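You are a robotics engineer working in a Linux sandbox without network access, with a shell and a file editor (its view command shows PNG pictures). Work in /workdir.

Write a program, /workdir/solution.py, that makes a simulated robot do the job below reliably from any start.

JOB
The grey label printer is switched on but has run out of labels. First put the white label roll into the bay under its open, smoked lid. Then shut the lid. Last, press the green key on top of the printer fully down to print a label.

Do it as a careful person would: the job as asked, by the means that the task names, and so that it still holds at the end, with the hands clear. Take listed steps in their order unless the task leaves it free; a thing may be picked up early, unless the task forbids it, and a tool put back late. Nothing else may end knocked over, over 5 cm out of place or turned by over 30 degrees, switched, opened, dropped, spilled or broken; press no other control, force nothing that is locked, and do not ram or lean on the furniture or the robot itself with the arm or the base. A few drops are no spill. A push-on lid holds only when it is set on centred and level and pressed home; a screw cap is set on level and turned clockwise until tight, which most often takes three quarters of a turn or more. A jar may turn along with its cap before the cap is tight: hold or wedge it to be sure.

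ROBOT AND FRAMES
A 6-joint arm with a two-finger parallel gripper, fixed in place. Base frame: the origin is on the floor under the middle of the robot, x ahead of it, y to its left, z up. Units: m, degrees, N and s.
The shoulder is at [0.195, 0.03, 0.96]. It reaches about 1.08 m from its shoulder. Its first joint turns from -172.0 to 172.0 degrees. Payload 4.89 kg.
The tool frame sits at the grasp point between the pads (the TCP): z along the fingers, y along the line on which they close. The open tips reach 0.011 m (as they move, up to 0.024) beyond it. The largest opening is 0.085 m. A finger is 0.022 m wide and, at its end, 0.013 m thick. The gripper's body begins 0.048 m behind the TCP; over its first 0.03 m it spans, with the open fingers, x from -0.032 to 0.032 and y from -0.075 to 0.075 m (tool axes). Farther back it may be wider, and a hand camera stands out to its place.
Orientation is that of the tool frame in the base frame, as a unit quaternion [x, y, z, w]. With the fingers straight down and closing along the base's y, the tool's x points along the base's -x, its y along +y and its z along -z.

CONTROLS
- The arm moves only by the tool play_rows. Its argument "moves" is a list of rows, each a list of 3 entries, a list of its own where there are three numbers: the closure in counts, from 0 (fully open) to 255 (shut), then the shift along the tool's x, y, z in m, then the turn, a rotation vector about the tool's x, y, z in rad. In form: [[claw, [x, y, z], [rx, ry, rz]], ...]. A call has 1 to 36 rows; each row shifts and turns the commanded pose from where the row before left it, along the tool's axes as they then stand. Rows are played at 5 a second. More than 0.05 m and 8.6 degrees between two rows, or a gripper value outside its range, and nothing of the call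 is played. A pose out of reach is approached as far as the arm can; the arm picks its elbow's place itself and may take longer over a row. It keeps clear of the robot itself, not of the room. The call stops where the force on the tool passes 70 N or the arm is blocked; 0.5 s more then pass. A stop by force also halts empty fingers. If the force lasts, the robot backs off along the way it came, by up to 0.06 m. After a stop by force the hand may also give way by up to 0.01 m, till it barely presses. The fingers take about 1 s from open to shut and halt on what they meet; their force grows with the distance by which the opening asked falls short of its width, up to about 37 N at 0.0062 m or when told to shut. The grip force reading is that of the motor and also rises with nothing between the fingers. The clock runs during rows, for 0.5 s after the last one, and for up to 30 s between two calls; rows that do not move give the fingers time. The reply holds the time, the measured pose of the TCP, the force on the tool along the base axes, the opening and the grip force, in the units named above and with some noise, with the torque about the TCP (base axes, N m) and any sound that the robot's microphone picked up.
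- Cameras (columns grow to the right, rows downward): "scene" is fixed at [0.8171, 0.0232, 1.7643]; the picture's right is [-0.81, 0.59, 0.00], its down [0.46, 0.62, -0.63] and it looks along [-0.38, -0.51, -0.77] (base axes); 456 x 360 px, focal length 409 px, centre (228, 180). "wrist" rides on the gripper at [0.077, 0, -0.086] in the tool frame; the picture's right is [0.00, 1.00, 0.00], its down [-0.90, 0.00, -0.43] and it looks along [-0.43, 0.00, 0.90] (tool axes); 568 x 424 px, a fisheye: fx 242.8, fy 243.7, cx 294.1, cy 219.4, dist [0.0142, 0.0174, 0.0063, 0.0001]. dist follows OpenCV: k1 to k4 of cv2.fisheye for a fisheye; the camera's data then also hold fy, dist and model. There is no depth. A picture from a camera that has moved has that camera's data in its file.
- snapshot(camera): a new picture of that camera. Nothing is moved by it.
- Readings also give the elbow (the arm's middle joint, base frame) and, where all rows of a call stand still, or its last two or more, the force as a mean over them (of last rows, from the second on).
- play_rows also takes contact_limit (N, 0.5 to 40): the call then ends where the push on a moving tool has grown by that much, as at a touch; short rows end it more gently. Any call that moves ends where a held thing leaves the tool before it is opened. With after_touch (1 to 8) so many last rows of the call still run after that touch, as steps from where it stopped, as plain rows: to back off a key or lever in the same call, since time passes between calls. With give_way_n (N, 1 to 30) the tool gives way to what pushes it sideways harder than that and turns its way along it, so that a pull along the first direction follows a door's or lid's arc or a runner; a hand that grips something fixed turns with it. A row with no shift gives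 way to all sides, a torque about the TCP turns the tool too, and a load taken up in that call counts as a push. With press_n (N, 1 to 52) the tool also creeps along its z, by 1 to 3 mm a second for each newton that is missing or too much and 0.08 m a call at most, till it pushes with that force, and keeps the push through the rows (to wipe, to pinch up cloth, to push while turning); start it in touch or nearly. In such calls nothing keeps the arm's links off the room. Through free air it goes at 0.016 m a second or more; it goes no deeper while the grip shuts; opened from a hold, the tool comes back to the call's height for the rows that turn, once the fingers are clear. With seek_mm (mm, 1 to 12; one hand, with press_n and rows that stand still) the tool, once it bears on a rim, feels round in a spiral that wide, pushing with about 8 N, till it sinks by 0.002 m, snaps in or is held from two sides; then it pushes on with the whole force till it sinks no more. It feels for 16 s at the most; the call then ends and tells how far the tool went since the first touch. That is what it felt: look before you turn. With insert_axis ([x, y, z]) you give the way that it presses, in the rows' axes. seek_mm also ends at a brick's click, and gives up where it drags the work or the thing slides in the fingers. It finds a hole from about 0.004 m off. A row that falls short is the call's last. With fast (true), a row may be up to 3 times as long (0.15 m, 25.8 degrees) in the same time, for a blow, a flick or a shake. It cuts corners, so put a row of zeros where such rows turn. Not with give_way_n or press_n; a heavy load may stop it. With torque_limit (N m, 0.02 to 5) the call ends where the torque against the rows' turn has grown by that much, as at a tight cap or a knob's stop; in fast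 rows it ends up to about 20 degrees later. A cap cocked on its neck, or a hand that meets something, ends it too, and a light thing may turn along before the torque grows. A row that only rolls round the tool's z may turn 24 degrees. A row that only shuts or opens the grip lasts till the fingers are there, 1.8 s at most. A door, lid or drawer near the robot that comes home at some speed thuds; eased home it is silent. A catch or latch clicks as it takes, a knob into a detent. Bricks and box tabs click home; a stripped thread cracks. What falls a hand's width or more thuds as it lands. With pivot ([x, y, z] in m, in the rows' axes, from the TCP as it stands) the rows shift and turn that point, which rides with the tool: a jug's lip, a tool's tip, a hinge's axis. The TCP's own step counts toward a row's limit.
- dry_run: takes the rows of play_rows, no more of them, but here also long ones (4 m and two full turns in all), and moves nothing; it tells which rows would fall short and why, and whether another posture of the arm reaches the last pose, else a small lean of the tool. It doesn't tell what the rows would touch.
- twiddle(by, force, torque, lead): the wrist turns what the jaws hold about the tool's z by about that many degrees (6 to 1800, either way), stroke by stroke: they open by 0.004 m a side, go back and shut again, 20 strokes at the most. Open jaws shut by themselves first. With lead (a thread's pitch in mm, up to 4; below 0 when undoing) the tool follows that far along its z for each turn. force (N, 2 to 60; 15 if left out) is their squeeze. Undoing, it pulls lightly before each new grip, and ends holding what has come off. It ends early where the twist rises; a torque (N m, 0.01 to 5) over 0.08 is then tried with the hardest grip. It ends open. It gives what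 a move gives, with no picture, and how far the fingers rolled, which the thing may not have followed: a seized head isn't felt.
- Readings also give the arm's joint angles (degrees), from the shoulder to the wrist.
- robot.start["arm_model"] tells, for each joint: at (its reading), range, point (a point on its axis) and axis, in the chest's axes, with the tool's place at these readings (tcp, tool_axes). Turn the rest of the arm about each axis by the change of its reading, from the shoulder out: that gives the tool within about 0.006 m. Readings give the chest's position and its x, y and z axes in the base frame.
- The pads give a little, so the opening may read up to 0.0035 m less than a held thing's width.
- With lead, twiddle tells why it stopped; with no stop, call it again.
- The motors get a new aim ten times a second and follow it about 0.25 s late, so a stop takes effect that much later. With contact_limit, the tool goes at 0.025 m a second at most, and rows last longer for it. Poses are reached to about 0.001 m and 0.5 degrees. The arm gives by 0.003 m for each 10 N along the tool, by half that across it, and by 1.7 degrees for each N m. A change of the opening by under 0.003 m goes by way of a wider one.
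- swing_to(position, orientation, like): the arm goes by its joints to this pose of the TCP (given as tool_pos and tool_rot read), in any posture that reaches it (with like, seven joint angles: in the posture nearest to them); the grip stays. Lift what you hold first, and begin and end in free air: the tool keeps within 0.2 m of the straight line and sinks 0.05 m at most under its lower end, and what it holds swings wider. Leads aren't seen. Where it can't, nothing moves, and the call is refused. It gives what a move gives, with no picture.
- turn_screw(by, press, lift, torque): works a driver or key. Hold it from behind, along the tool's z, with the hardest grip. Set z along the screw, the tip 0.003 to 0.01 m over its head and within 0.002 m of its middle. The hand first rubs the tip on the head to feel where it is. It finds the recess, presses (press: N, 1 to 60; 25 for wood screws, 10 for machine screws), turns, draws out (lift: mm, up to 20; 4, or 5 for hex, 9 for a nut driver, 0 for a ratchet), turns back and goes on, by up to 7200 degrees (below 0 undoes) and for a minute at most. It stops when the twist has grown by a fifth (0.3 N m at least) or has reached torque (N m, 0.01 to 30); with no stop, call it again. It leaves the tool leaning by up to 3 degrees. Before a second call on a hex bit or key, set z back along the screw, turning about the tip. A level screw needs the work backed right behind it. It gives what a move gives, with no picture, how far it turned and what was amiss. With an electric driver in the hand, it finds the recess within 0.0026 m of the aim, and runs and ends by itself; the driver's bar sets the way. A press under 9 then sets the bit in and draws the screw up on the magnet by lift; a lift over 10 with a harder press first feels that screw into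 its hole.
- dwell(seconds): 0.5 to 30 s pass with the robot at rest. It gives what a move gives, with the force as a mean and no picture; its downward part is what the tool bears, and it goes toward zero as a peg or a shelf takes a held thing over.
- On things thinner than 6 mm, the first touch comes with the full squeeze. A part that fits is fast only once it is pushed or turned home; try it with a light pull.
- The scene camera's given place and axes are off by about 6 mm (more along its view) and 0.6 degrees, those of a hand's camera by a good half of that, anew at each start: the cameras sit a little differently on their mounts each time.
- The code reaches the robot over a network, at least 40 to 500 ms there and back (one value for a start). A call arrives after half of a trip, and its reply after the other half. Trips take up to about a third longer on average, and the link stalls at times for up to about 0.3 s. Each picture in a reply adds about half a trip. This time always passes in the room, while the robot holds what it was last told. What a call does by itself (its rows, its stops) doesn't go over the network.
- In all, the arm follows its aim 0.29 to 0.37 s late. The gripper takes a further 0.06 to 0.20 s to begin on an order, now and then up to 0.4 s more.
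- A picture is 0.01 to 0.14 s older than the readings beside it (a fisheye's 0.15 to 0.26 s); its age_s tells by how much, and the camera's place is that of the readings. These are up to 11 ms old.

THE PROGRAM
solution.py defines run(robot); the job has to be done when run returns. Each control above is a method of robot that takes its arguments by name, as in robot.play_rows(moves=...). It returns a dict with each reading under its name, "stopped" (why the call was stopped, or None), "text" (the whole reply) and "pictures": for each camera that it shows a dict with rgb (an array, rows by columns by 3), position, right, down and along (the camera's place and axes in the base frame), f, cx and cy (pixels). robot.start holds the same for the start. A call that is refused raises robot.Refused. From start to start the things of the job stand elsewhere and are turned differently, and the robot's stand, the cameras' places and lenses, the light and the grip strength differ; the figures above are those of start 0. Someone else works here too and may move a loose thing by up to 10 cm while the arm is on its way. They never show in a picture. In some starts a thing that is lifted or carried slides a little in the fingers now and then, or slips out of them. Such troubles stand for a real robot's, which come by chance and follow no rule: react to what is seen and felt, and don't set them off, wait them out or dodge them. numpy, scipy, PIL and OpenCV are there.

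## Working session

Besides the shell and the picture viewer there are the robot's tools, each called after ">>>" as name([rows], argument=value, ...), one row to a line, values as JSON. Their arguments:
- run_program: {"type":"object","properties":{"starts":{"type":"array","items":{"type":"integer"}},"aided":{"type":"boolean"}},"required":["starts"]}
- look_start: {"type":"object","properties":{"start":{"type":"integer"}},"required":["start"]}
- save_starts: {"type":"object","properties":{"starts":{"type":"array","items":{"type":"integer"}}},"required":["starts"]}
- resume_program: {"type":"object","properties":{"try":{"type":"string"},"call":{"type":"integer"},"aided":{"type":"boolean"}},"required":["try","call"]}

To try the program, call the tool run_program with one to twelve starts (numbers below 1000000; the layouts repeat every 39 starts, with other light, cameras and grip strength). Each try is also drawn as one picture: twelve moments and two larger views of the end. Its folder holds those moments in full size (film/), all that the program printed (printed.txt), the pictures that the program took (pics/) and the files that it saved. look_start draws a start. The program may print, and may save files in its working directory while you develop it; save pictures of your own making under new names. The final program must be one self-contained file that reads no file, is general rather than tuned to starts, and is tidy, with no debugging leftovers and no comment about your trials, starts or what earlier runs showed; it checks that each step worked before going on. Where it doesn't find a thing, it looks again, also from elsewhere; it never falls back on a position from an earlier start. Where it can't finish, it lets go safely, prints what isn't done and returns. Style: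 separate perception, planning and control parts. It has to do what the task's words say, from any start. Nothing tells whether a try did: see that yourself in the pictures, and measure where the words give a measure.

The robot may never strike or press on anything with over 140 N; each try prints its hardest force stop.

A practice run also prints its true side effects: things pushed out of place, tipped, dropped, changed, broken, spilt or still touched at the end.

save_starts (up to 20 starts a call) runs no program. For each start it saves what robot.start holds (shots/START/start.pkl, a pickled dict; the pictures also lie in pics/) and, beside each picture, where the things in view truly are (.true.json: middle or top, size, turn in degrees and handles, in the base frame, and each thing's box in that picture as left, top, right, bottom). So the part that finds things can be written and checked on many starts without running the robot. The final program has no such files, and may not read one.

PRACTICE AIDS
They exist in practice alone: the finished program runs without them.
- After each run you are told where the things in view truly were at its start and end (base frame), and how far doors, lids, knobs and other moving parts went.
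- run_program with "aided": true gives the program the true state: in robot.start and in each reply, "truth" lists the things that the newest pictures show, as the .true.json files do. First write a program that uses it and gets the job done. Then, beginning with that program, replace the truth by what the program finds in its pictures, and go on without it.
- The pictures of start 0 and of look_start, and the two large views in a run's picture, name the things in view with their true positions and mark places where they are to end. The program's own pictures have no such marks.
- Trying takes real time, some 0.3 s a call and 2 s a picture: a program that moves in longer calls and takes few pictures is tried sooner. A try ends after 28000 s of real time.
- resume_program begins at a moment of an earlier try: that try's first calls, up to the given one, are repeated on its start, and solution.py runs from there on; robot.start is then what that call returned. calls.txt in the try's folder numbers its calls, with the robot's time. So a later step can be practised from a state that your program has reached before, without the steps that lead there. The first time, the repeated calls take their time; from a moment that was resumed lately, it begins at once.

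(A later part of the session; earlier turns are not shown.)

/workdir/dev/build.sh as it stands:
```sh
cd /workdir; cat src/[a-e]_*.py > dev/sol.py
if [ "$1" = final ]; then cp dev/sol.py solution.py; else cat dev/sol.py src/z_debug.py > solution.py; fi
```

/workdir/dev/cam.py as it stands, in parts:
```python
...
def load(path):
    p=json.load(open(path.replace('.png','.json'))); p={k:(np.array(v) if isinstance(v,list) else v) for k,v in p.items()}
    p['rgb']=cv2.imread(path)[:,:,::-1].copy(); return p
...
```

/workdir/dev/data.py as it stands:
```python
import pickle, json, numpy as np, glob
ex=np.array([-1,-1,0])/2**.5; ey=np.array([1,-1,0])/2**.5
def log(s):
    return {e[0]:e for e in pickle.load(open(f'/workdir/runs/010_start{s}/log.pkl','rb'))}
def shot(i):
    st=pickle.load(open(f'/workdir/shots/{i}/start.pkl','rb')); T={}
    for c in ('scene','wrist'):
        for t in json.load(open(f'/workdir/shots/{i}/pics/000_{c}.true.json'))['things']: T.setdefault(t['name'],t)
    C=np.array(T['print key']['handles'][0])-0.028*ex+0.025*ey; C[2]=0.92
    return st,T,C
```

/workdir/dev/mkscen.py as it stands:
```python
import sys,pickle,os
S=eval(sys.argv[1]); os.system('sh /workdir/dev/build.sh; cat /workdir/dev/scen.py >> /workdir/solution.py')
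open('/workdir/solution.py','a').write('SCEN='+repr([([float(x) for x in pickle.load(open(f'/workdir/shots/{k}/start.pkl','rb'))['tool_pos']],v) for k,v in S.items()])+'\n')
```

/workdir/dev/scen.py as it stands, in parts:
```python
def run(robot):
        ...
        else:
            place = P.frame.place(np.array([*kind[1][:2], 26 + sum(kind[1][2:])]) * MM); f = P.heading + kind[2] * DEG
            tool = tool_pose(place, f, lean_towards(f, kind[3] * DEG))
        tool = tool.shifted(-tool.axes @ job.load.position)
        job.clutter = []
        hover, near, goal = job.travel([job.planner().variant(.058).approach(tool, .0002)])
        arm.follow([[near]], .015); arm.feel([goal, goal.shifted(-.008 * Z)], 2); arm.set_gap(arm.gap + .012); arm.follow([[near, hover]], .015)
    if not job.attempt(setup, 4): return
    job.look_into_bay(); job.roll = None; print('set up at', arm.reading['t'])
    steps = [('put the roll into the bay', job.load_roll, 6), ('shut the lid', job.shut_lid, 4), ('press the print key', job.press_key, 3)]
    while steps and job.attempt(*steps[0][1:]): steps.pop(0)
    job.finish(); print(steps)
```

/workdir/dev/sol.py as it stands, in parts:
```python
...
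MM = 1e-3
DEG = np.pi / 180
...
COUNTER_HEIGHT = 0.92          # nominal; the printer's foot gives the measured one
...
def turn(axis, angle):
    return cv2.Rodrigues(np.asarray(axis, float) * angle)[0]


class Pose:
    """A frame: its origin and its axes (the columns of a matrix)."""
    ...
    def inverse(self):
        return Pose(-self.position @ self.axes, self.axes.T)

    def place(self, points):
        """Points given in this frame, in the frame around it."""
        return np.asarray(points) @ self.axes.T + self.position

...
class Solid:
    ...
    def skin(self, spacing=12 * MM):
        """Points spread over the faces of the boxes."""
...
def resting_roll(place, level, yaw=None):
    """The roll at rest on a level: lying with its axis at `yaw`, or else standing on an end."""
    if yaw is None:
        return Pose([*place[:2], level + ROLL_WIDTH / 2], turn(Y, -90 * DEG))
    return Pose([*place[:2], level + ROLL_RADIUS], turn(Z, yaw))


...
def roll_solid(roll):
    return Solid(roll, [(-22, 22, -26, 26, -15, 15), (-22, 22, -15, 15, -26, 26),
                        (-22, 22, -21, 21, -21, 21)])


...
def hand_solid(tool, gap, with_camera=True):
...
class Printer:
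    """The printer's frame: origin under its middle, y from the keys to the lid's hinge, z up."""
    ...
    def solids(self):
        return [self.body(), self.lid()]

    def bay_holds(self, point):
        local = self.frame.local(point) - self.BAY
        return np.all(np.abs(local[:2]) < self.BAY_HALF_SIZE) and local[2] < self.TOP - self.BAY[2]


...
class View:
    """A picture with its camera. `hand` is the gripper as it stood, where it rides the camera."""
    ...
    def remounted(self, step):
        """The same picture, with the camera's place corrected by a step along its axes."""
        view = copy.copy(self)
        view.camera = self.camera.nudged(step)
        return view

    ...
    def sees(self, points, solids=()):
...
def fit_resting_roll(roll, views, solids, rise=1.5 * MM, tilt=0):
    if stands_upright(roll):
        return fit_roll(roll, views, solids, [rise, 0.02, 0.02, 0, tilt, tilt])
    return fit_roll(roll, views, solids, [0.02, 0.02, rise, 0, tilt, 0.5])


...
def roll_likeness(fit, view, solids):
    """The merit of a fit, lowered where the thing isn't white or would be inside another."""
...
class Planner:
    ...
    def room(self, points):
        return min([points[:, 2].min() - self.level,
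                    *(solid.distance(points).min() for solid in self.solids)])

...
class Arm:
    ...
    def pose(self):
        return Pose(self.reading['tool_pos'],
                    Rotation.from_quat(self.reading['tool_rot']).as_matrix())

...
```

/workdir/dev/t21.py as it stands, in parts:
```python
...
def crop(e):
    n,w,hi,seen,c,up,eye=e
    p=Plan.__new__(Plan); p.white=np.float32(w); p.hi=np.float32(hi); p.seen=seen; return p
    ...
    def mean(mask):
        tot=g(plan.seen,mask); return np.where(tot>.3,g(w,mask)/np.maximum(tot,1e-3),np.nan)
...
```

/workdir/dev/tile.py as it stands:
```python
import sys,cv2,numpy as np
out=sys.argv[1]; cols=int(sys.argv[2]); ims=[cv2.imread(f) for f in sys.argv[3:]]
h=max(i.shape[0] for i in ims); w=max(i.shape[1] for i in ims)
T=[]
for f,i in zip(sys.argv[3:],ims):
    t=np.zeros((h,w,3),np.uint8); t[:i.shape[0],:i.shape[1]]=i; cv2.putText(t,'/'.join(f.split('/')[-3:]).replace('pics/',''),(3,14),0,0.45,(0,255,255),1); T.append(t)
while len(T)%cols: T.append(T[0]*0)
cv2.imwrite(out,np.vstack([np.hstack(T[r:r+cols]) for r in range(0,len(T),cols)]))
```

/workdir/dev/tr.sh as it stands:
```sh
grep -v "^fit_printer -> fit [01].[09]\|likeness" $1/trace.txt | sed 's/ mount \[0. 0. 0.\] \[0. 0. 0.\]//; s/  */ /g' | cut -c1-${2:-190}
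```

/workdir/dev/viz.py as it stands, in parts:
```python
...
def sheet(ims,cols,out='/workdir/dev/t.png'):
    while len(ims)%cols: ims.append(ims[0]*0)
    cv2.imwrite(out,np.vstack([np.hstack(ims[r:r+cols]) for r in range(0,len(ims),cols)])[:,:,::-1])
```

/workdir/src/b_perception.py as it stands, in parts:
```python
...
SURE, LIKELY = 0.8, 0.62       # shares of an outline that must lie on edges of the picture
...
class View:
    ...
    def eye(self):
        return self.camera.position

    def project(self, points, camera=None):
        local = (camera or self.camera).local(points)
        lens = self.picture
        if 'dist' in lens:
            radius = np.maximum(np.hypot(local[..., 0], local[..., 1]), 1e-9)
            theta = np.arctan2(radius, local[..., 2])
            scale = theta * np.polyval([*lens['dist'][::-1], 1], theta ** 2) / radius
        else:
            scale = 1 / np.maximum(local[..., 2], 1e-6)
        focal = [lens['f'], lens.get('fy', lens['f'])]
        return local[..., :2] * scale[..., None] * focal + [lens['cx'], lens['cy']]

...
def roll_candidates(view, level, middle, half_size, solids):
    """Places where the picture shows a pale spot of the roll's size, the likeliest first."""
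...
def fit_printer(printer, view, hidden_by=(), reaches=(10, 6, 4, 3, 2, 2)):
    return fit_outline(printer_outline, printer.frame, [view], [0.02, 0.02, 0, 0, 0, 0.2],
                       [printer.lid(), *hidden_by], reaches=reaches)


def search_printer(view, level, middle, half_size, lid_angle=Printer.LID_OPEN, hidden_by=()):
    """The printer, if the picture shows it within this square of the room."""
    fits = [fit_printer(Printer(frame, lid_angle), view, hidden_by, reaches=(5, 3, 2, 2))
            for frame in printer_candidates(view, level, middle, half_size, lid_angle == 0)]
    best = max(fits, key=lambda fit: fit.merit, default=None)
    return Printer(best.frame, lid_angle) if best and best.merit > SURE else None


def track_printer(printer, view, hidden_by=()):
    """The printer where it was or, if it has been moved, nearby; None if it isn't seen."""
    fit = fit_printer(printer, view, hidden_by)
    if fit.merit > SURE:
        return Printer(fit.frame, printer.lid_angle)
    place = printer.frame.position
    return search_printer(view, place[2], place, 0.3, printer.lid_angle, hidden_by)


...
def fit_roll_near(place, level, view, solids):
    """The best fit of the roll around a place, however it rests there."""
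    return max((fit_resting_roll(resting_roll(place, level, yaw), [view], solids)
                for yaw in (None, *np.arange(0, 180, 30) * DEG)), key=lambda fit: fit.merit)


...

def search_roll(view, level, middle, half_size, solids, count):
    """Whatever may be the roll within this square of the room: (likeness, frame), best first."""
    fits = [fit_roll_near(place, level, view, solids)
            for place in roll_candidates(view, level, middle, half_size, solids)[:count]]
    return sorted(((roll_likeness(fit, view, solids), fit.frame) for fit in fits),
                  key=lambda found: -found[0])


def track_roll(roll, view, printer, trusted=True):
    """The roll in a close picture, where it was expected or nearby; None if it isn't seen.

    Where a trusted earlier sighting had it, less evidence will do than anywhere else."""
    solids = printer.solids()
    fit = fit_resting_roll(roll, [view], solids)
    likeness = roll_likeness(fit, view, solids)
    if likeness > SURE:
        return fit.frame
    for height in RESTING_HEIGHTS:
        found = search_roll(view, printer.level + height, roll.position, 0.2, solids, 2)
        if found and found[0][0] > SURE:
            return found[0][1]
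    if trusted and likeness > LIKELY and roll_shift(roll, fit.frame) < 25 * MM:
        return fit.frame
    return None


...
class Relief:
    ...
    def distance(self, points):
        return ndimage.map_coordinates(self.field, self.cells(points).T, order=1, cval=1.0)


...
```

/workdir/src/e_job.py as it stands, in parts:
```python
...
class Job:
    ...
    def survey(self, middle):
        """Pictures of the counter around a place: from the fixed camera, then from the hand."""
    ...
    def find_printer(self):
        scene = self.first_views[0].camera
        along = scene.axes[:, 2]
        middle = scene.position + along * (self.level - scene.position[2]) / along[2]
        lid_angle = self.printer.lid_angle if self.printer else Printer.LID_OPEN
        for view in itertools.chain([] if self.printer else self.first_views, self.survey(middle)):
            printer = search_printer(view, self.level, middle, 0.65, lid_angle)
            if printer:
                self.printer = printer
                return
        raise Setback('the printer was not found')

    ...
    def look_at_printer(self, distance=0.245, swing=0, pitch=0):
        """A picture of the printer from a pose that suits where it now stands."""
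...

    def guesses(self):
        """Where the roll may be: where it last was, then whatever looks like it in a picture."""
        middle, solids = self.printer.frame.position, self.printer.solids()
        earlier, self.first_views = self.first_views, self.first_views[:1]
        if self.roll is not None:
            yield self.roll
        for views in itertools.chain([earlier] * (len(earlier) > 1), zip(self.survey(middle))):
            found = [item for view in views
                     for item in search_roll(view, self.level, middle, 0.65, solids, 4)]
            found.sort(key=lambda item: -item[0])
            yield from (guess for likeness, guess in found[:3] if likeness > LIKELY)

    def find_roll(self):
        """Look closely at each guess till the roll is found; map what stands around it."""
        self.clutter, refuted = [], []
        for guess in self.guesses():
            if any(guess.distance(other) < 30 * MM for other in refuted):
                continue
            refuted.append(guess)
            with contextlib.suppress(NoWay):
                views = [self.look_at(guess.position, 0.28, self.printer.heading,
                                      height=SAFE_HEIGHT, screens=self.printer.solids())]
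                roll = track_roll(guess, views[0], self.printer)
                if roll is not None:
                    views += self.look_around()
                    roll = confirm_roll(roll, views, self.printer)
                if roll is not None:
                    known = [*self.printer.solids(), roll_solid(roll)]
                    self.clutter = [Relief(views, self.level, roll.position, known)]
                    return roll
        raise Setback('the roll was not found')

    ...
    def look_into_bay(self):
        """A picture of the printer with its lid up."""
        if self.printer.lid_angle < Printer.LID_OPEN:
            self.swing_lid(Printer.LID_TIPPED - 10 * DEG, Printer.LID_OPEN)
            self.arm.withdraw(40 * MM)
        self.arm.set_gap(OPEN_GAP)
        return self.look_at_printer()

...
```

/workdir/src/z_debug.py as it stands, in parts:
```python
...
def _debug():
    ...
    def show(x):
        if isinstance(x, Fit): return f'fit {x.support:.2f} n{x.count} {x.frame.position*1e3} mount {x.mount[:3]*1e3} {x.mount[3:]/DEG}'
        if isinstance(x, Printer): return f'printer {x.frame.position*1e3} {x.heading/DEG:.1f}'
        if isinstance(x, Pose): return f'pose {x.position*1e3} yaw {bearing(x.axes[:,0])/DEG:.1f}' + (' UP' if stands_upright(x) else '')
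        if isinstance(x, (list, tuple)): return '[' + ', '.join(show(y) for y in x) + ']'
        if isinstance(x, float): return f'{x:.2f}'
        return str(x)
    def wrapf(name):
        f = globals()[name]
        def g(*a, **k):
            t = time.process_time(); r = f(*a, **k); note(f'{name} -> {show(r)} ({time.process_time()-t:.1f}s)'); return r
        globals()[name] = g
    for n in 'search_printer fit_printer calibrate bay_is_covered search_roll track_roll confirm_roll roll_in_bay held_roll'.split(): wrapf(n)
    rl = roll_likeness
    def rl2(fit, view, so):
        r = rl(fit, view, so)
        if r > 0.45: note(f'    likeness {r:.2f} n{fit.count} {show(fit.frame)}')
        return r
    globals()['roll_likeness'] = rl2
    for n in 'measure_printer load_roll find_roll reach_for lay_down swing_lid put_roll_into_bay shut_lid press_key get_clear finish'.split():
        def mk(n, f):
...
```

>>> run_program(starts=[1,24,28])

```text
start 1: the program ran to its end; ended at 379 s after 194 calls; force stops 0; side effects: none; picture: runs/024_start1/film.png
truly, at the start (base frame, m): label roll middle [0.71, -0.348, 0.945], turned 87.0 degrees; roll bay top [0.52, -0.59, 0.932], turned -135.0 degrees; label printer lid middle [0.559, -0.629, 1.048], turned to 95.0 degrees (shut 0.0, open 105.0); print key middle [0.447, -0.557, 1.0], slid to -0.0 (shut 0.0, open 0.002); label printer switch middle [0.481, -0.523, 1.004], slid to 0.012 (shut 0.0, open 0.012); label printer middle [0.484, -0.555, 0.959], turned -135.0 degrees
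truly, at the end (base frame, m): label printer lid middle [0.523, -0.593, 1.003], turned to -0.0 degrees (shut 0.0, open 105.0); print key middle [0.447, -0.557, 1.0], slid to -0.0 (shut 0.0, open 0.002); label printer switch middle [0.481, -0.523, 1.004], slid to 0.012 (shut 0.0, open 0.012); label printer middle [0.485, -0.555, 0.959], turned -135.0 degrees; square sticky note pack middle [0.556, -0.756, 0.925], turned -102.0 degrees; pen cap middle [0.713, -0.806, 1.049], turned 6.0 degrees; pen cap middle [0.733, -0.786, 1.049], turned -41.0 degrees; pen cap middle [0.772, -0.747, 1.049], turned -135.0 degrees; pen cap middle [0.673, -0.845, 1.049], turned 100.0 degrees; square sticky note pack middle [0.461, -0.839, 0.925], turned -156.0 degrees; gel pen middle [0.733, -0.786, 0.991], turned -41.0 degrees; gel pen middle [0.713, -0.806, 0.991], turned 6.0 degrees; pen cap middle [0.755, -0.809, 1.049], turned -119.0 degrees; pen cap middle [0.736, -0.829, 1.049], turned -72.0 degrees; pen cap middle [0.775, -0.789, 1.049], turned -166.0 degrees; gel pen middle [0.772, -0.747, 0.991], turned -135.0 degrees
truly, parts that move: label printer lid turns from 0 (shut) to 105 (open) degrees: 95 at the start, -0 to 95 on the way, -0 at the end; print key slides from 0 (shut) to 2 (open) mm: -0 at the start, -0 to 2 on the way, -0 at the end; label printer switch slides from 0 (shut) to 12 (open) mm: 12 at the start, 12 to 12 on the way, 12 at the end; barcode reader switch slides from 0 (shut) to 12 (open) mm: 0 at the start, 0 to 0 on the way, 0 at the end; kitchen scale tare button slides from 0 (shut) to 2 (open) mm: -0 at the start, -0 to -0 on the way, -0 at the end; top drawer unit drawer slides from 0 (shut) to 445 (open) mm: 0 at the start, 0 to 0 on the way,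 0 at the end; second drawer unit drawer slides from 0 (shut) to 445 (open) mm: 0 at the start, 0 to 0 on the way, 0 at the end
scenario ('side', (-79, 50), 90, 0)
set up at 115.3
Setback: the roll slipped out of the fingers.
[]

start 24: the program ran to its end; ended at 804 s after 352 calls; force stops 0; side effects: none; picture: runs/024_start24/film.png
truly, at the start (base frame, m): label roll middle [0.646, -0.254, 0.945], turned -99.0 degrees; label printer lid middle [0.594, -0.594, 1.048], turned to 95.0 degrees (shut 0.0, open 105.0); print key middle [0.482, -0.522, 1.0], slid to -0.0 (shut 0.0, open 0.002)
truly, at the end (base frame, m): label roll middle [0.522, -0.52, 1.024], turned -138.0 degrees; label printer lid middle [0.594, -0.594, 1.048], turned to 95.0 degrees (shut 0.0, open 105.0); print key middle [0.482, -0.522, 1.0], slid to -0.0 (shut 0.0, open 0.002); label printer switch middle [0.516, -0.488, 1.004], slid to 0.012 (shut 0.0, open 0.012); label printer middle [0.52, -0.52, 0.959], turned -135.0 degrees; square sticky note pack middle [0.591, -0.721, 0.925], turned -102.0 degrees; square sticky note pack middle [0.496, -0.804, 0.925], turned -156.0 degrees; gel pen middle [0.768, -0.751, 0.991], turned -41.0 degrees; gel pen middle [0.748, -0.771, 0.991], turned 6.0 degrees; gel pen middle [0.808, -0.711, 0.991], turned -135.0 degrees; gel pen middle [0.709, -0.81, 0.991], turned 100.0 degrees; barcode reader switch middle [0.81, -0.396, 0.962], slid to 0.0 (shut 0.0, open 0.012); barcode reader middle [0.831, -0.484, 0.961], turned -135.0 degrees; square sticky note pack middle [0.637, -0.855, 0.925], turned -131.0 degrees; small sticky note pack middle [0.345, -0.847, 0.925], turned -130.0 degrees; square sticky note pack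 middle [0.422, -0.904, 0.925], turned -118.0 degrees
truly, parts that move: label printer lid turns from 0 (shut) to 105 (open) degrees: 95 at the start, 95 to 95 on the way, 95 at the end; print key slides from 0 (shut) to 2 (open) mm: -0 at the start, -0 to -0 on the way, -0 at the end; label printer switch slides from 0 (shut) to 12 (open) mm: 12 at the start, 12 to 12 on the way, 12 at the end; barcode reader switch slides from 0 (shut) to 12 (open) mm: 0 at the start, 0 to 0 on the way, 0 at the end; kitchen scale tare button slides from 0 (shut) to 2 (open) mm: -0 at the start, -0 to -0 on the way, -0 at the end
scenario ('end', (0, -1, 78), 0, 0)
set up at 105.5
Setback: the roll was not found.
Setback: the roll was not found.
Setback: the roll was not found.
Setback: the roll was not found.
Setback: the roll was not found.
Setback: the roll was not found.
[('put the roll into the bay', <bound method _debug.<locals>.mk.<locals>.g of <<run_path>.Job object at 0x7f7baf1bde80>>, 6), ('shut the lid', <bound method _debug.<locals>.mk.<locals>.g of <<run_path>.Job object at 0x7f7baf1bde80>>, 4), ('press the print key', <bound method _debug.<locals>.mk.<locals>.g of <<run_path>.Job object at 0x7f7baf1bde80>>, 3)]

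start 28: the program ran to its end; ended at 486 s after 204 calls; force stops 0; side effects: none; picture: runs/024_start28/film.png
truly, at the start (base frame, m): label roll middle [0.507, -0.373, 0.945], turned -167.0 degrees; label printer lid middle [0.488, -0.559, 1.048], turned to 95.0 degrees (shut 0.0, open 105.0); print key middle [0.376, -0.486, 1.0], slid to -0.0 (shut 0.0, open 0.002); label printer switch middle [0.41, -0.453, 1.004], slid to 0.012 (shut 0.0, open 0.012)
truly, at the end (base frame, m): label printer lid middle [0.451, -0.522, 1.003], turned to -0.0 degrees (shut 0.0, open 105.0); print key middle [0.376, -0.486, 1.0], slid to -0.0 (shut 0.0, open 0.002); label printer switch middle [0.41, -0.453, 1.004], slid to 0.012 (shut 0.0, open 0.012); label printer middle [0.414, -0.484, 0.959], turned -135.0 degrees; square sticky note pack middle [0.485, -0.685, 0.925], turned -102.0 degrees; pen cap middle [0.642, -0.735, 1.049], turned 6.0 degrees; pen cap middle [0.662, -0.716, 1.049], turned -41.0 degrees; pen cap middle [0.701, -0.676, 1.049], turned -135.0 degrees; pen cap middle [0.602, -0.775, 1.049], turned 100.0 degrees; square sticky note pack middle [0.39, -0.768, 0.925], turned -156.0 degrees; gel pen middle [0.662, -0.716, 0.991], turned -41.0 degrees; gel pen middle [0.642, -0.735, 0.991], turned 6.0 degrees; pen cap middle [0.684, -0.739, 1.049], turned -119.0 degrees; pen cap middle [0.665, -0.758, 1.049], turned -72.0 degrees; pen cap middle [0.704, -0.719, 1.049], turned -166.0 degrees; gel pen middle [0.701, -0.676, 0.991], turned -135.0 degrees
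truly, parts that move: label printer lid turns from 0 (shut) to 105 (open) degrees: 95 at the start, -0 to 95 on the way, -0 at the end; print key slides from 0 (shut) to 2 (open) mm: -0 at the start, -0 to 2 on the way, -0 at the end; label printer switch slides from 0 (shut) to 12 (open) mm: 12 at the start, 12 to 12 on the way, 12 at the end; barcode reader switch slides from 0 (shut) to 12 (open) mm: 0 at the start, 0 to 0 on the way, 0 at the end; kitchen scale tare button slides from 0 (shut) to 2 (open) mm: -0 at the start, -0 to -0 on the way, -0 at the end
scenario ('up', (-85, 30), 90)
set up at 139.9
Setback: the fingers did not shut on the roll.
[]
```

```bash
cd /workdir; for s in 1 28; do echo "-- $s"; sh dev/tr.sh runs/024_start$s 150 | grep "^grasp\|^==\|confirm\|^!!\|stopped\|REFU\|track_roll\|held\|roll_in" | tail -n +10 | sed '/== shut_lid/,$d'; done; ls runs/024_start24/pics | grep png | sed -n 14,24p | tr '\n' ' '; ls runs/024_start28/pics | grep png | sed -n 14,34p | tr '\n' ' '
```

```text
-- 1
 play n22 {'contact_limit': 2} t103 at [-77. 50. 40.] h90 l0 err [-0.8 -0.7 8.2] F[ 0.4 -0.7 -0.3] gap50.5 stopped in row 20: the force on the tool ch
== load_roll
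roll_in_bay -> False (1.1s)
== find_roll
track_roll -> pose [ 575.3 -536.8 946.8] yaw 44.9 (0.1s)
confirm_roll -> pose [ 575. -536.9 946.7] yaw 45.0 (0.5s)
== reach_for
grasp [-80.5 50.2 39.1] h90 l16 xz0.3 gap72 w52 roll [-76.8 50.2 26. ] (3.1s)
track_roll -> pose [ 575.4 -536.8 947.2] yaw 45.1 (0.1s)
grasp [-80.8 50.4 39.5] h90 l16 xz0.3 gap72 w52 roll [-77.1 50.4 26.5] (2.7s)
track_roll -> None (2.6s)
 play n10 t177 at [-90.5 50.9 122.2] h90 l16 err [ 0.4 -0.3 -0.8] F[-0.4 -1. 0.5] gap0.1 stopped in row 10: the held thing left the tool; the command 
!! load_roll the roll slipped out of the fingers
== get_clear
== load_roll
roll_in_bay -> False (0.9s)
== find_roll
track_roll -> pose [ 581.6 -510.6 946.7] yaw 48.6 (0.1s)
confirm_roll -> pose [ 581.7 -510.6 946.7] yaw 48.9 (0.5s)
== reach_for
grasp [-100.1 36.1 39.6] h94 l0 xz0.0 gap72 w52 roll [-100.1 36.1 26. ] (1.9s)
track_roll -> pose [ 581.8 -510.4 947.1] yaw 48.8 (0.1s)
grasp [-100.3 36.1 39.9] h94 l0 xz0.0 gap72 w52 roll [-100.3 36.1 26.3] (2.2s)
track_roll -> None (0.8s)
== lay_down
 play n22 {'contact_limit': 2} t244 at [-154.4 -40.9 41.1] h94 l0 err [-0.9 0.3 8.5] F[ 0.4 -1. -0.2] gap51.9 stopped in row 19: the force on the tool
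roll_in_bay -> False (1.1s)
== find_roll
track_roll -> pose [ 569.7 -421.1 946.8] yaw 48.5 (0.1s)
confirm_roll -> pose [ 569.8 -421.1 946.7] yaw 48.7 (0.6s)
== reach_for
grasp [-154.7 -35.3 53. ] h4 l0 xz0.0 gap63 w43 roll [-154.7 -35.3 26. ] (2.7s)
track_roll -> pose [ 569.9 -421.2 947.1] yaw 48.6 (0.1s)
grasp [-154.8 -35.1 53.3] h4 l0 xz0.0 gap63 w43 roll [-154.8 -35.1 26.3] (3.0s)
track_roll -> pose [ 569.9 -420.8 947.4] yaw 48.7 (0.1s)
== put_roll_into_bay
held_roll -> pose [ 516.7 -588.2 1058.6] yaw 44.3 (0.1s)
roll_in_bay -> True (1.3s)
-- 28
 play n22 {'contact_limit': 2} t123 at [-97.3 29. 30.2] h90 l58 err [0.3 1.6 9. ] F[-0.8 0. -0.5] gap51.0 stopped in row 19: the force on the tool cha
== load_roll
roll_in_bay -> False (0.8s)
== find_roll
track_roll -> None (5.4s)
track_roll -> None (4.8s)
track_roll -> pose [ 494.5 -445.2 941.2] yaw 0.0 UP (0.1s)
confirm_roll -> pose [ 494.7 -445.5 940.8] yaw 0.0 UP (0.4s)
== reach_for
grasp [-94.6 30. 31.1] h85 l45 xz0.7 gap72 w52 roll [-85. 29.2 21.5] (1.5s)
track_roll -> pose [ 495.1 -446. 941.4] yaw 0.0 UP (0.1s)
grasp [-94.6 30.7 31.7] h85 l45 xz0.7 gap72 w52 roll [-85. 29.9 22.1] (1.5s)
track_roll -> None (3.6s)
!! load_roll the fingers did not shut on the roll
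== get_clear
== load_roll
roll_in_bay -> False (1.2s)
== find_roll
track_roll -> pose [ 573.3 -505.6 941.1] yaw 0.0 UP (1.2s)
confirm_roll -> pose [ 573.2 -505.7 940.8] yaw 0.0 UP (0.5s)
== reach_for
grasp [-105.6 130.3 32.6] h-115 l35 xz-0.6 gap72 w52 roll [-98.5 127.1 21.5] (1.8s)
track_roll -> pose [ 573.8 -505.3 940.8] yaw 0.0 UP (0.1s)
grasp [-106.4 130.5 32.6] h-115 l35 xz-0.6 gap72 w52 roll [-99.3 127.2 21.5] (1.8s)
track_roll -> pose [ 573.1 -505.6 940.9] yaw 0.0 UP (0.1s)
== lay_down
 play n22 {'contact_limit': 2} t326 at [-154.6 7.1 34.4] h-175 l55 err [-0.1 1.1 8.4] F[ 0.5 -0.2 1.2] gap51.5 stopped in row 20: the force on the too
roll_in_bay -> False (1.3s)
== find_roll
track_roll -> pose [ 537. -389.7 945.3] yaw 139.2 (0.1s)
confirm_roll -> pose [ 536.9 -389.7 945.3] yaw 139.3 (0.6s)
== reach_for
grasp [-154.4 19. 53. ] h-85 l0 xz0.0 gap63 w43 roll [-154.4 19. 26. ] (3.3s)
track_roll -> pose [ 537. -389.2 945.8] yaw 139.6 (0.1s)
grasp [-154.8 18.7 53.4] h-85 l0 xz0.0 gap63 w43 roll [-154.8 18.7 26.4] (3.1s)
track_roll -> pose [ 537.2 -389.4 945.4] yaw 139.5 (0.1s)
== put_roll_into_bay
held_roll -> pose [ 447.3 -518.4 1057.2] yaw -135.5 (0.1s)
roll_in_bay -> True (1.3s)
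049_wrist.png 065_wrist.png 067_wrist.png 068_scene.png 072_wrist.png 076_wrist.png 081_wrist.png 085_wrist.png 090_wrist.png 094_wrist.png 097_wrist.png 054_wrist.png 074_wrist.png 077_wrist.png 078_scene.png 083_wrist.png 088_wrist.png 093_wrist.png 097_wrist.png 100_wrist.png 103_wrist.png 107_wrist.png 112_wrist.png 119_wrist.png 130_wrist.png 133_wrist.png 136_wrist.png 140_wrist.png 143_wrist.png 148_wrist.png 153_wrist.png 170_wrist.png 
```

```bash
cd /workdir; d=runs/024_start24/pics; python3 dev/tile.py dev/t.png 2 $d/065_wrist.png $d/068_scene.png;  sh dev/tr.sh runs/024_start24 250 | sed -n '/== load_roll/,$p' | head -20 | cut -c1-200
```

```text
== load_roll
route 
 play n2 t107 at [ 0. 43.2 212.8] h0 l0 err [-0.9 0.1 0.5] F[ 0.3 0. -0.2] gap85.3 
fit_printer -> fit 0.88 n225 [ 521. -520. 919.7] (0.1s)
roll_in_bay -> False (1.2s)
== find_roll
search_roll -> [[0.73, pose [ 408.5 -886.2 945.8] yaw -23.0], [0.39, pose [ 495.4 -788.6 946.2] yaw 111.7], [0.26, pose [ 318.5 -948.7 945.8] yaw 119.0], [0.00, pose [ 482. -441.2 945.8] yaw 137.0]] (
route [ -0.5 44. 256. ] h-0 l0 | [295.8 114.6 268.3] h0 l24
 play n18 t116 at [295.8 113.2 268.2] h-0 l24 err [-0.9 1. -0.2] F[ 0.3 0.5 -0.7] gap85.3 
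search_roll -> [[0.63, pose [ 340. -844.6 945.9] yaw 48.5], [0.35, pose [ 488.4 -787.4 945.8] yaw 24.0]] (0.8s)
search_roll -> [[0.63, pose [ 339.6 -840.7 955.3] yaw 48.6], [0.43, pose [ 479.6 -792.8 957.8] yaw 14.9]] (0.9s)
search_roll -> [[0.69, pose [ 407.5 -868.5 987. ] yaw 64.8], [0.56, pose [ 461.8 -788.4 988. ] yaw 20.1]] (0.9s)
search_roll -> [[0.64, pose [ 442.9 -780. 1022.5] yaw 23.5], [0.57, pose [ 395.4 -843.1 1023.8] yaw 59.2]] (0.8s)
track_roll -> None (3.4s)
route [ 0.7 23.7 310.9] h-3 l0
 play n13 t122 at [ 0.8 23.5 311.1] h-4 l0 err [-0.2 0. 0.2] F[ 0.2 -0.7 -0.8] gap85.3 
search_roll -> [[0.68, pose [ 350.4 -827.1 945.9] yaw 136.1], [0.61, pose [ 431. -886.7 945.9] yaw 148.9], [0.60, pose [ 488.4 -782.4 946.1] yaw 24.6], [0.46, pose [ 329.5 -940.4 945.1] yaw 30.8]] (2.
route [287.3 66.1 267.7] h60 l12
 play n14 t129 at [288. 64. 267.5] h60 l12 err [-2. 1. -0.2] F[ 1.2 0.2 -0.1] gap85.3 
 play n4 t130 at [286.8 66.5 267.6] h60 l12 err [ 0.6 0.1 -0.1] F[-0.1 -0.1 0.5] gap85.3 
```

View /workdir/dev/t.png

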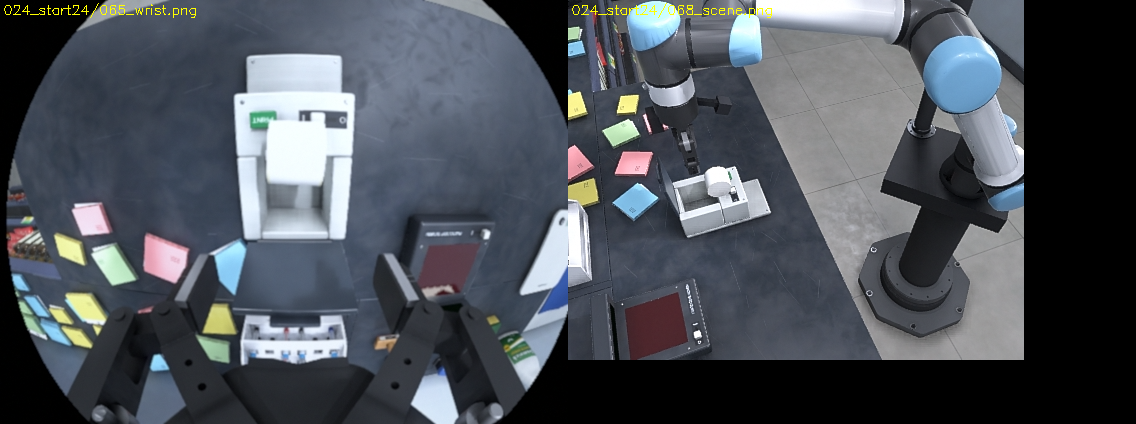

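```bash
cd /workdir/dev; cat > rv.py <<'EOF'
from t1 import *
from cam import load
import glob,re,viz
def run_pics(run):
    d='/workdir/runs/'+run; tr=open(d+'/trace.txt').read()
    m=re.search(r'calibrate -> fit \S+ \S+ \[(.*?)\] mount \[(.*?)\] \[(.*?)\]',tr)
    C=np.array(m.group(1).split(),float)*MM; mount=np.r_[np.array(m.group(2).split(),float)*MM,np.array(m.group(3).split(),float)*DEG]
    P=Printer(Pose(C,turn(Z,-135*DEG)))
    c0=View(load(d+'/pics/000_wrist.png')).camera; camrel=Pose([.077,0,-.086],np.diag([-1,1,-1]).T@c0.axes)
    def V(f):
        v=View(load(f))
        if 'wrist' in f: v.hand=hand_solid(v.camera@camrel.inverse(),.085,False); v=v.remounted(mount)
        return v
    return P,[(f[-13:-4],V(f)) for f in sorted(glob.glob(d+'/pics/*.png'))]
EOF
cat > t23.py <<'EOF'
from rv import *
P,VS=run_pics('024_start24'); r=resting_roll([.522,-.52],.92+.078,42*DEG); ims=[]
for n,v in VS:
    if not 65<=int(n[:3])<=125: continue
    if v.sees(roll_solid(r).skin(),P.solids()).mean()<.5: continue
    f=fit_resting_roll(r,[v],P.solids()); print(n,'%.2f'%roll_likeness(f,v,P.solids()),f.count,(f.frame.position-r.position)*1e3)
    ims.append(viz.crop(v,f.frame,roll_outline,P.solids(),size=200,label=n))
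viz.sheet(ims,6)
EOF
python3 t23.py
```

```text
065_wrist 0.84 80 [ 0.66 -0.33 -0.08]
067_wrist 0.84 80 [ 0.7  -0.33 -0.14]
068_scene 0.74 73 [-12.75   0.26   0.14]
076_wrist 0.79 80 [ 0.41 -0.    0.15]
085_wrist 0.95 74 [1.01 0.48 0.02]
097_wrist 0.73 82 [ 0.7  -0.63  0.33]
110_scene 0.40 82 [ 3.46 -1.81  0.02]
120_wrist 0.84 62 [ 0.38 -0.91  0.33]
```

View /workdir/dev/t.png

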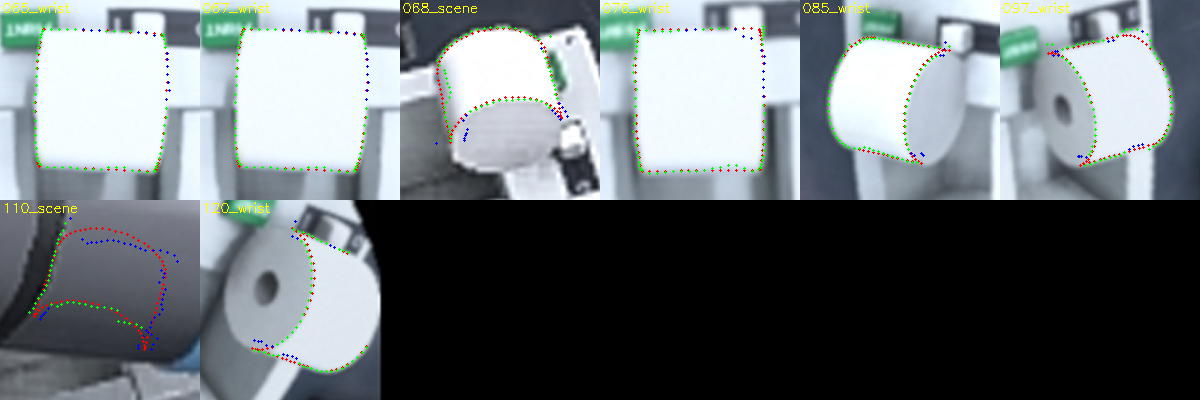

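```bash
cd /workdir; python3 - <<'EOF'
p='src/b_perception.py'; s=open(p).read()
old=s[s.index("def search_roll("):s.index("def track_roll(")]
new='''def rate_places(places, level, view, solids):
    """The roll fitted around each place: (likeness, frame), the best first."""
    fits = [fit_roll_near(place, level, view, solids) for place in places]
    return sorted(((roll_likeness(fit, view, solids), fit.frame) for fit in fits),
                  key=lambda found: -found[0])


def search_roll(view, level, middle, half_size, solids, count):
    """Whatever may be the roll within this square of the room."""
    places = roll_candidates(view, level, middle, half_size, solids)
    return rate_places(places[:count], level, view, solids)


def search_roll_on_printer(view, printer):
    """The same on the printer's top, against which the roll hardly stands out."""
    places = [printer.frame.place(np.array([x, y, 0]) * MM)
              for x in range(-44, 45, 22) for y in range(-40, 75, 22)]
    places = [place for place in places if not printer.bay_holds(place)]
    return rate_places(places, printer.level + Printer.TOP, view, printer.solids())


'''
s=s.replace(old,new)
s=s.replace('''    fit = fit_printer(printer, view, hidden_by)
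    if fit.merit > SURE:
''','''    fit = fit_printer(printer, view, hidden_by)
    if fit.merit > (LIKELY if fit.frame.distance(printer.frame) < 3 * MM else SURE):
''')
open(p,'w').write(s)
p='src/e_job.py'; s=open(p).read()
old=s[s.index("    def guesses(self):"):s.index("    def find_roll(self):")]
new='''    def sightings(self):
        """Lists of what looks like the roll, each from another place or another picture."""
        def search(view):
            return search_roll(view, self.level, middle, 0.65, self.printer.solids(), 4)

        middle = self.printer.frame.position
        earlier, self.first_views = self.first_views, []
        yield [found for view in earlier for found in search(view)]
        if self.roll is not None:
            yield [(SURE, self.roll)]
            yield search_roll_on_printer(self.look_at_printer(), self.printer)[:1]
        yield from map(search, self.survey(middle))

    def guesses(self):
        """Where the roll may be, the likeliest places first."""
        for sightings in self.sightings():
            sightings.sort(key=lambda found: -found[0])
            yield from (guess for likeness, guess in sightings[:3] if likeness > LIKELY)

'''
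s=s.replace(old,new); open(p,'w').write(s)
EOF
grep -n "first_views" src/*.py
```

```text
src/e_job.py:12:        self.first_views = [self.arm.view(camera, picture=robot.start['pictures'][camera])
src/e_job.py:14:        self.camera = self.arm.pose.inverse() @ self.first_views[1].camera
src/e_job.py:74:        scene = self.first_views[0].camera
src/e_job.py:78:        for view in itertools.chain([] if self.printer else self.first_views, self.survey(middle)):
src/e_job.py:114:        self.first_views = [self.first_views[0], *(view.remounted(fit.mount) for view in views[:2])]
src/e_job.py:124:        earlier, self.first_views = self.first_views, []
```

```bash
cd /workdir; python3 - <<'EOF'
p='src/e_job.py'; s=open(p).read()
s=s.replace('''        self.first_views = [self.arm.view(camera, picture=robot.start['pictures'][camera])
                            for camera in ('scene', 'wrist')]
        self.camera = self.arm.pose.inverse() @ self.first_views[1].camera
        self.mount = np.zeros(6)
''','''        scene, wrist = self.first_views = [self.arm.view(name, picture=picture) for name, picture
                                           in sorted(robot.start['pictures'].items())]
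        self.workplace = scene.focus(COUNTER_HEIGHT)
        self.camera = self.arm.pose.inverse() @ wrist.camera
        self.mount = np.zeros(6)   # correction of the camera's place on the hand
''')
s=s.replace('''        scene = self.first_views[0].camera
        along = scene.axes[:, 2]
        middle = scene.position + along * (self.level - scene.position[2]) / along[2]
        lid_angle = self.printer.lid_angle if self.printer else Printer.LID_OPEN
        for view in itertools.chain([] if self.printer else self.first_views, self.survey(middle)):
            printer = search_printer(view, self.level, middle, 0.65, lid_angle)
''','''        lid_angle = self.printer.lid_angle if self.printer else Printer.LID_OPEN
        earlier = [] if self.printer else self.first_views
        for view in itertools.chain(earlier, self.survey(self.workplace)):
            printer = search_printer(view, self.level, self.workplace, 0.65, lid_angle)
''')
s=s.replace("        self.first_views = [self.first_views[0], *(view.remounted(fit.mount) for view in views[:2])]\n","        self.first_views[1:] = [view.remounted(fit.mount) for view in views[:2]]\n")
s=s.replace('''        scene, wrist = self.first_views = [self.arm.view(name, picture=picture) for name, picture
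                                           in sorted(robot.start['pictures'].items())]
''','''        scene, wrist = (self.arm.view(camera, picture=robot.start['pictures'][camera])
                        for camera in ('scene', 'wrist'))
        self.first_views = [scene, wrist]
''')
open(p,'w').write(s)
p='src/b_perception.py'; s=open(p).read()
s=s.replace('''    def project(self, points, camera=None):''','''    def focus(self, level):
        """The point on a level at which the camera looks."""
        along = self.camera.axes[:, 2]
        return self.eye + along * (level - self.eye[2]) / along[2]

    def project(self, points, camera=None):''')
open(p,'w').write(s)
s=open('dev/scen.py').read()
s=s.replace("job.look_into_bay(); job.roll = None;","job.look_into_bay(); job.roll = resting_roll(P.frame.place([-.05, 0, 0]), P.level, 0) if len(kind[1]) > 2 else None;")
s=s.replace("print(steps)","print([s[0] for s in steps])").replace("job.load_roll, 6","job.load_roll, 3")
open('dev/scen.py','w').write(s)
s=open('src/z_debug.py').read()
s=s.replace("search_roll track_roll","search_roll search_roll_on_printer track_roll").replace("for y in x) + ']'","for y in x[:3]) + ']'")
open('src/z_debug.py','w').write(s)
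EOF
python3 dev/mkscen.py "{24:('end',(0,-1,78),0,0), 28:('end',(-45,40,78),0,0)}"
```

```text
(no output)
```

>>> run_program(starts=[24,28])

```text
start 24: the program ran to its end; ended at 319 s after 135 calls; force stops 0; side effects: none; picture: runs/025_start24/film.png
truly, at the start (base frame, m): label roll middle [0.646, -0.254, 0.945], turned -99.0 degrees; label printer lid middle [0.594, -0.594, 1.048], turned to 95.0 degrees (shut 0.0, open 105.0); print key middle [0.482, -0.522, 1.0], slid to -0.0 (shut 0.0, open 0.002)
truly, at the end (base frame, m): label roll middle [0.522, -0.521, 1.024], turned -137.0 degrees; label printer lid middle [0.594, -0.594, 1.048], turned to 95.0 degrees (shut 0.0, open 105.0); print key middle [0.482, -0.522, 1.0], slid to -0.0 (shut 0.0, open 0.002); label printer switch middle [0.516, -0.488, 1.004], slid to 0.012 (shut 0.0, open 0.012); label printer middle [0.52, -0.52, 0.959], turned -135.0 degrees; square sticky note pack middle [0.591, -0.721, 0.925], turned -102.0 degrees; square sticky note pack middle [0.496, -0.804, 0.925], turned -156.0 degrees; gel pen middle [0.768, -0.751, 0.991], turned -41.0 degrees; gel pen middle [0.748, -0.771, 0.991], turned 6.0 degrees; gel pen middle [0.808, -0.711, 0.991], turned -135.0 degrees; gel pen middle [0.709, -0.81, 0.991], turned 100.0 degrees; barcode reader switch middle [0.81, -0.396, 0.962], slid to 0.0 (shut 0.0, open 0.012); barcode reader middle [0.831, -0.484, 0.961], turned -135.0 degrees; gel pen middle [0.751, -0.813, 0.991], turned -25.0 degrees; square sticky note pack middle [0.637, -0.855, 0.925], turned -131.0 degrees; small sticky note pack middle [0.345, -0.847, 0.925], turned -130.0 degrees
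truly, parts that move: label printer lid turns from 0 (shut) to 105 (open) degrees: 95 at the start, 95 to 95 on the way, 95 at the end; print key slides from 0 (shut) to 2 (open) mm: -0 at the start, -0 to -0 on the way, -0 at the end; label printer switch slides from 0 (shut) to 12 (open) mm: 12 at the start, 12 to 12 on the way, 12 at the end; barcode reader switch slides from 0 (shut) to 12 (open) mm: 0 at the start, 0 to 0 on the way, 0 at the end; kitchen scale tare button slides from 0 (shut) to 2 (open) mm: -0 at the start, -0 to -0 on the way, -0 at the end
scenario ('end', (0, -1, 78), 0, 0)
set up at 102.7
Setback: the roll was not where it was expected.
Setback: the roll was not where it was expected.
Setback: the roll was not where it was expected.
['put the roll into the bay', 'shut the lid', 'press the print key']

start 28: the program ran to its end; ended at 329 s after 147 calls; force stops 0; side effects: none; picture: runs/025_start28/film.png
truly, at the start (base frame, m): label roll middle [0.507, -0.373, 0.945], turned -167.0 degrees; label printer lid middle [0.488, -0.559, 1.048], turned to 95.0 degrees (shut 0.0, open 105.0); print key middle [0.376, -0.486, 1.0], slid to -0.0 (shut 0.0, open 0.002); label printer switch middle [0.41, -0.453, 1.004], slid to 0.012 (shut 0.0, open 0.012)
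truly, at the end (base frame, m): label printer lid middle [0.451, -0.522, 1.003], turned to -0.0 degrees (shut 0.0, open 105.0); print key middle [0.376, -0.486, 1.0], slid to -0.0 (shut 0.0, open 0.002); label printer switch middle [0.41, -0.453, 1.004], slid to 0.012 (shut 0.0, open 0.012); label printer middle [0.414, -0.484, 0.959], turned -135.0 degrees; square sticky note pack middle [0.485, -0.685, 0.925], turned -102.0 degrees; pen cap middle [0.642, -0.735, 1.049], turned 6.0 degrees; pen cap middle [0.662, -0.716, 1.049], turned -41.0 degrees; pen cap middle [0.701, -0.676, 1.049], turned -135.0 degrees; pen cap middle [0.602, -0.775, 1.049], turned 100.0 degrees; square sticky note pack middle [0.39, -0.768, 0.925], turned -156.0 degrees; gel pen middle [0.662, -0.716, 0.991], turned -41.0 degrees; gel pen middle [0.642, -0.735, 0.991], turned 6.0 degrees; pen cap middle [0.684, -0.739, 1.049], turned -119.0 degrees; pen cap middle [0.665, -0.758, 1.049], turned -72.0 degrees; pen cap middle [0.704, -0.719, 1.049], turned -166.0 degrees; gel pen middle [0.701, -0.676, 0.991], turned -135.0 degrees
truly, parts that move: label printer lid turns from 0 (shut) to 105 (open) degrees: 95 at the start, -0 to 95 on the way, -0 at the end; print key slides from 0 (shut) to 2 (open) mm: -0 at the start, -0 to 2 on the way, -0 at the end; label printer switch slides from 0 (shut) to 12 (open) mm: 12 at the start, 12 to 12 on the way, 12 at the end; barcode reader switch slides from 0 (shut) to 12 (open) mm: 0 at the start, 0 to 0 on the way, -0 at the end; kitchen scale tare button slides from 0 (shut) to 2 (open) mm: -0 at the start, -0 to -0 on the way, -0 at the end
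scenario ('end', (-45, 40, 78), 0, 0)
Setback: the fingers did not shut on the roll.
set up at 185.2
[]
```

```bash
cd /workdir; sh dev/tr.sh runs/025_start24 190 | sed -n '/== load_roll/,$p' | grep -v "^route" | head -28; echo; sh dev/tr.sh runs/025_start28 170 | grep "^grasp\|^==\|confirm\|^!!\|stopped\|REFU\|track_roll\|held\|roll_in\|on_printer"| sed '/== shut_lid/,$d'
```

```text
== load_roll
 play n2 t104 at [ -0.4 44.4 212. ] h0 l0 err [ 0.2 -0.4 -0.2] F[0.6 0.4 0.1] gap85.1 
fit_printer -> fit 0.86 n225 [ 520.7 -520.1 920. ] (0.1s)
roll_in_bay -> False (1.1s)
== find_roll
 play n2 t107 at [ -0.4 44.4 211.9] h0 l0 err [ 0.2 -0.4 -0.3] F[ 0.2 -0.7 -0.8] gap85.1 
fit_printer -> fit 0.86 n225 [ 520.8 -520.1 920. ] (0.1s)
search_roll_on_printer -> [[0.79, pose [ 522.4 -520.3 1024.3] yaw 43.1], [0.72, pose [ 521.5 -519.3 1024.3] yaw 43.1], [0.47, pose [ 489.7 -519.2 1023.6] yaw 44.5]] (13.0s)
 play n12 t123 at [ -1.6 41.3 296.4] h0 l0 err [ 0.5 -0.4 0.1] F[ 0.4 0.4 -0.5] gap85.1 
search_roll -> [[0.64, pose [ 575.8 -706.8 946.5] yaw 72.0], [0.00, pose [ 488.4 -450.8 946.1] yaw 134.5]] (1.1s)
search_roll -> [[0.66, pose [ 574.1 -700.7 956.4] yaw 72.3], [0.64, pose [ 488.6 -453. 956.1] yaw 134.5]] (1.1s)
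search_roll -> [[0.58, pose [ 568.6 -684. 985.7] yaw 72.1], [0.31, pose [ 716.3 -693.5 981.5] yaw 0.0 UP]] (1.2s)
search_roll -> [[0.88, pose [ 498.8 -721.5 1023.8] yaw 25.9], [0.64, pose [ 565.1 -663.4 1023.9] yaw -16.7]] (1.2s)
track_roll -> pose [ 498.8 -721.5 1023.8] yaw 25.9 (4.7s)
 play n8 t130 at [-92.8 26.4 295.3] h0 l0 err [ 0.9 -0.4 -1. ] F[ 0.4 -1.1 0.4] gap85.1 
 play n9 t133 at [ -6.6 -78. 295.2] h0 l0 err [-0.1 -1.6 -1.1] F[-0.7 0.1 0.2] gap85.1 
 play n4 t134 at [ -8.4 -79.3 297.3] h0 l0 err [0.3 0.6 1. ] F[ 0.4 -0.1 1. ] gap85.1 
 play n9 t137 at [ 86.1 16. 296.7] h0 l0 err [0.8 0.9 0.4] F[-0.3 0. 0.2] gap85.1 
confirm_roll -> pose [ 499.2 -776.6 955.2] yaw 25.6 (0.3s)
relief (6.8s)
== reach_for
 play n17 t151 at [192.1 158.7 125.8] h-19 l8 err [0.9 0.7 0.8] F[-0.2 -0.3 0.2] gap85.1 
grasp [194.9 163.2 61.9] h-19 l8 xz-0.1 gap63 w43 roll [196.1 166.7 35.2] (2.6s)
 play n1 t153 at [192.1 158.7 125.9] h-19 l8 err [0.9 0.7 0.9] F[ 0.5 -1.4 -0.1] gap63.3 
search_roll -> [[0.37, pose [ 499.1 -784.4 946.1] yaw 106.7], [0.17, pose [ 572.4 -725.4 946.4] yaw -12.2]] (1.0s)
search_roll -> [[0.38, pose [ 485. -782.2 960.3] yaw 23.8], [0.00, pose [ 565.9 -722.3 955.4] yaw -12.2]] (0.9s)
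search_roll -> [[0.50, pose [ 483.3 -759.7 990.5] yaw 23.5], [0.31, pose [ 535.8 -707.7 988. ] yaw -12.9]] (1.0s)
search_roll -> [[0.38, pose [ 598.6 -733.2 1024.1] yaw 44.7], [0.24, pose [ 421.1 -759.8 1024.9] yaw 140.8]] (1.0s)

== measure_printer
== find_roll
track_roll -> pose [ 506.6 -372.9 945.5] yaw 13.1 (0.1s)
confirm_roll -> pose [ 506.5 -372.9 945.4] yaw 13.1 (0.4s)
== reach_for
grasp [-144.8 -14. 53. ] h-32 l0 xz0.0 gap63 w43 roll [-144.8 -14. 26. ] (2.5s)
track_roll -> pose [ 506.5 -372.6 945.8] yaw 13.2 (0.1s)
grasp [-145. -14.1 53.4] h-32 l0 xz0.0 gap63 w43 roll [-145. -14.1 26.4] (2.3s)
track_roll -> None (3.0s)
== get_clear
== find_roll
track_roll -> pose [ 579.9 -453.7 945.7] yaw 44.0 (1.1s)
confirm_roll -> pose [ 580.1 -453.8 945.4] yaw 44.4 (0.6s)
== reach_for
grasp [-140.2 87.9 52. ] h-0 l16 xz-0.3 gap63 w43 roll [-140.1 95.4 26. ] (3.1s)
track_roll -> pose [ 579.9 -452.8 946. ] yaw 44.1 (0.1s)
grasp [-140.7 90.7 53.3] h-1 l8 xz-0.1 gap63 w43 roll [-140.7 94.5 26.5] (2.7s)
track_roll -> pose [ 579.7 -452.7 946.1] yaw 44.1 (0.1s)
 play n22 {'contact_limit': 2} t176 at [-45.6 38.4 135.7] h-0 l0 err [ 0.1 0.5 12.6] F[-0.9 1. 0. ] gap43.0 stopped in row 18: the force on the tool changed by as much 
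== load_roll
roll_in_bay -> False (0.8s)
== find_roll
search_roll_on_printer -> [[0.87, pose [ 476.5 -484.4 1024. ] yaw 44.5], [0.87, pose [ 476.5 -484.4 1024. ] yaw 44.5], [0.58, pose [ 384.7 -483.7 1022.8] yaw 44.1]] (11.0
track_roll -> pose [ 476.1 -483.4 1023.9] yaw 43.8 (0.1s)
confirm_roll -> pose [ 476.7 -483.5 1023.6] yaw 44.4 (0.3s)
== reach_for
grasp [-45.6 43.3 131.2] h-0 l0 xz0.0 gap63 w43 roll [-45.6 43.3 104.2] (2.8s)
track_roll -> pose [ 476.8 -483.7 1023.7] yaw 44.5 (0.1s)
grasp [-45.5 43.5 131.3] h-0 l0 xz0.0 gap63 w43 roll [-45.5 43.5 104.3] (2.9s)
track_roll -> pose [ 476.5 -483.7 1023.8] yaw 44.6 (0.1s)
== put_roll_into_bay
held_roll -> pose [ 446.3 -517.7 1057.4] yaw 44.6 (0.1s)
roll_in_bay -> True (1.2s)
```

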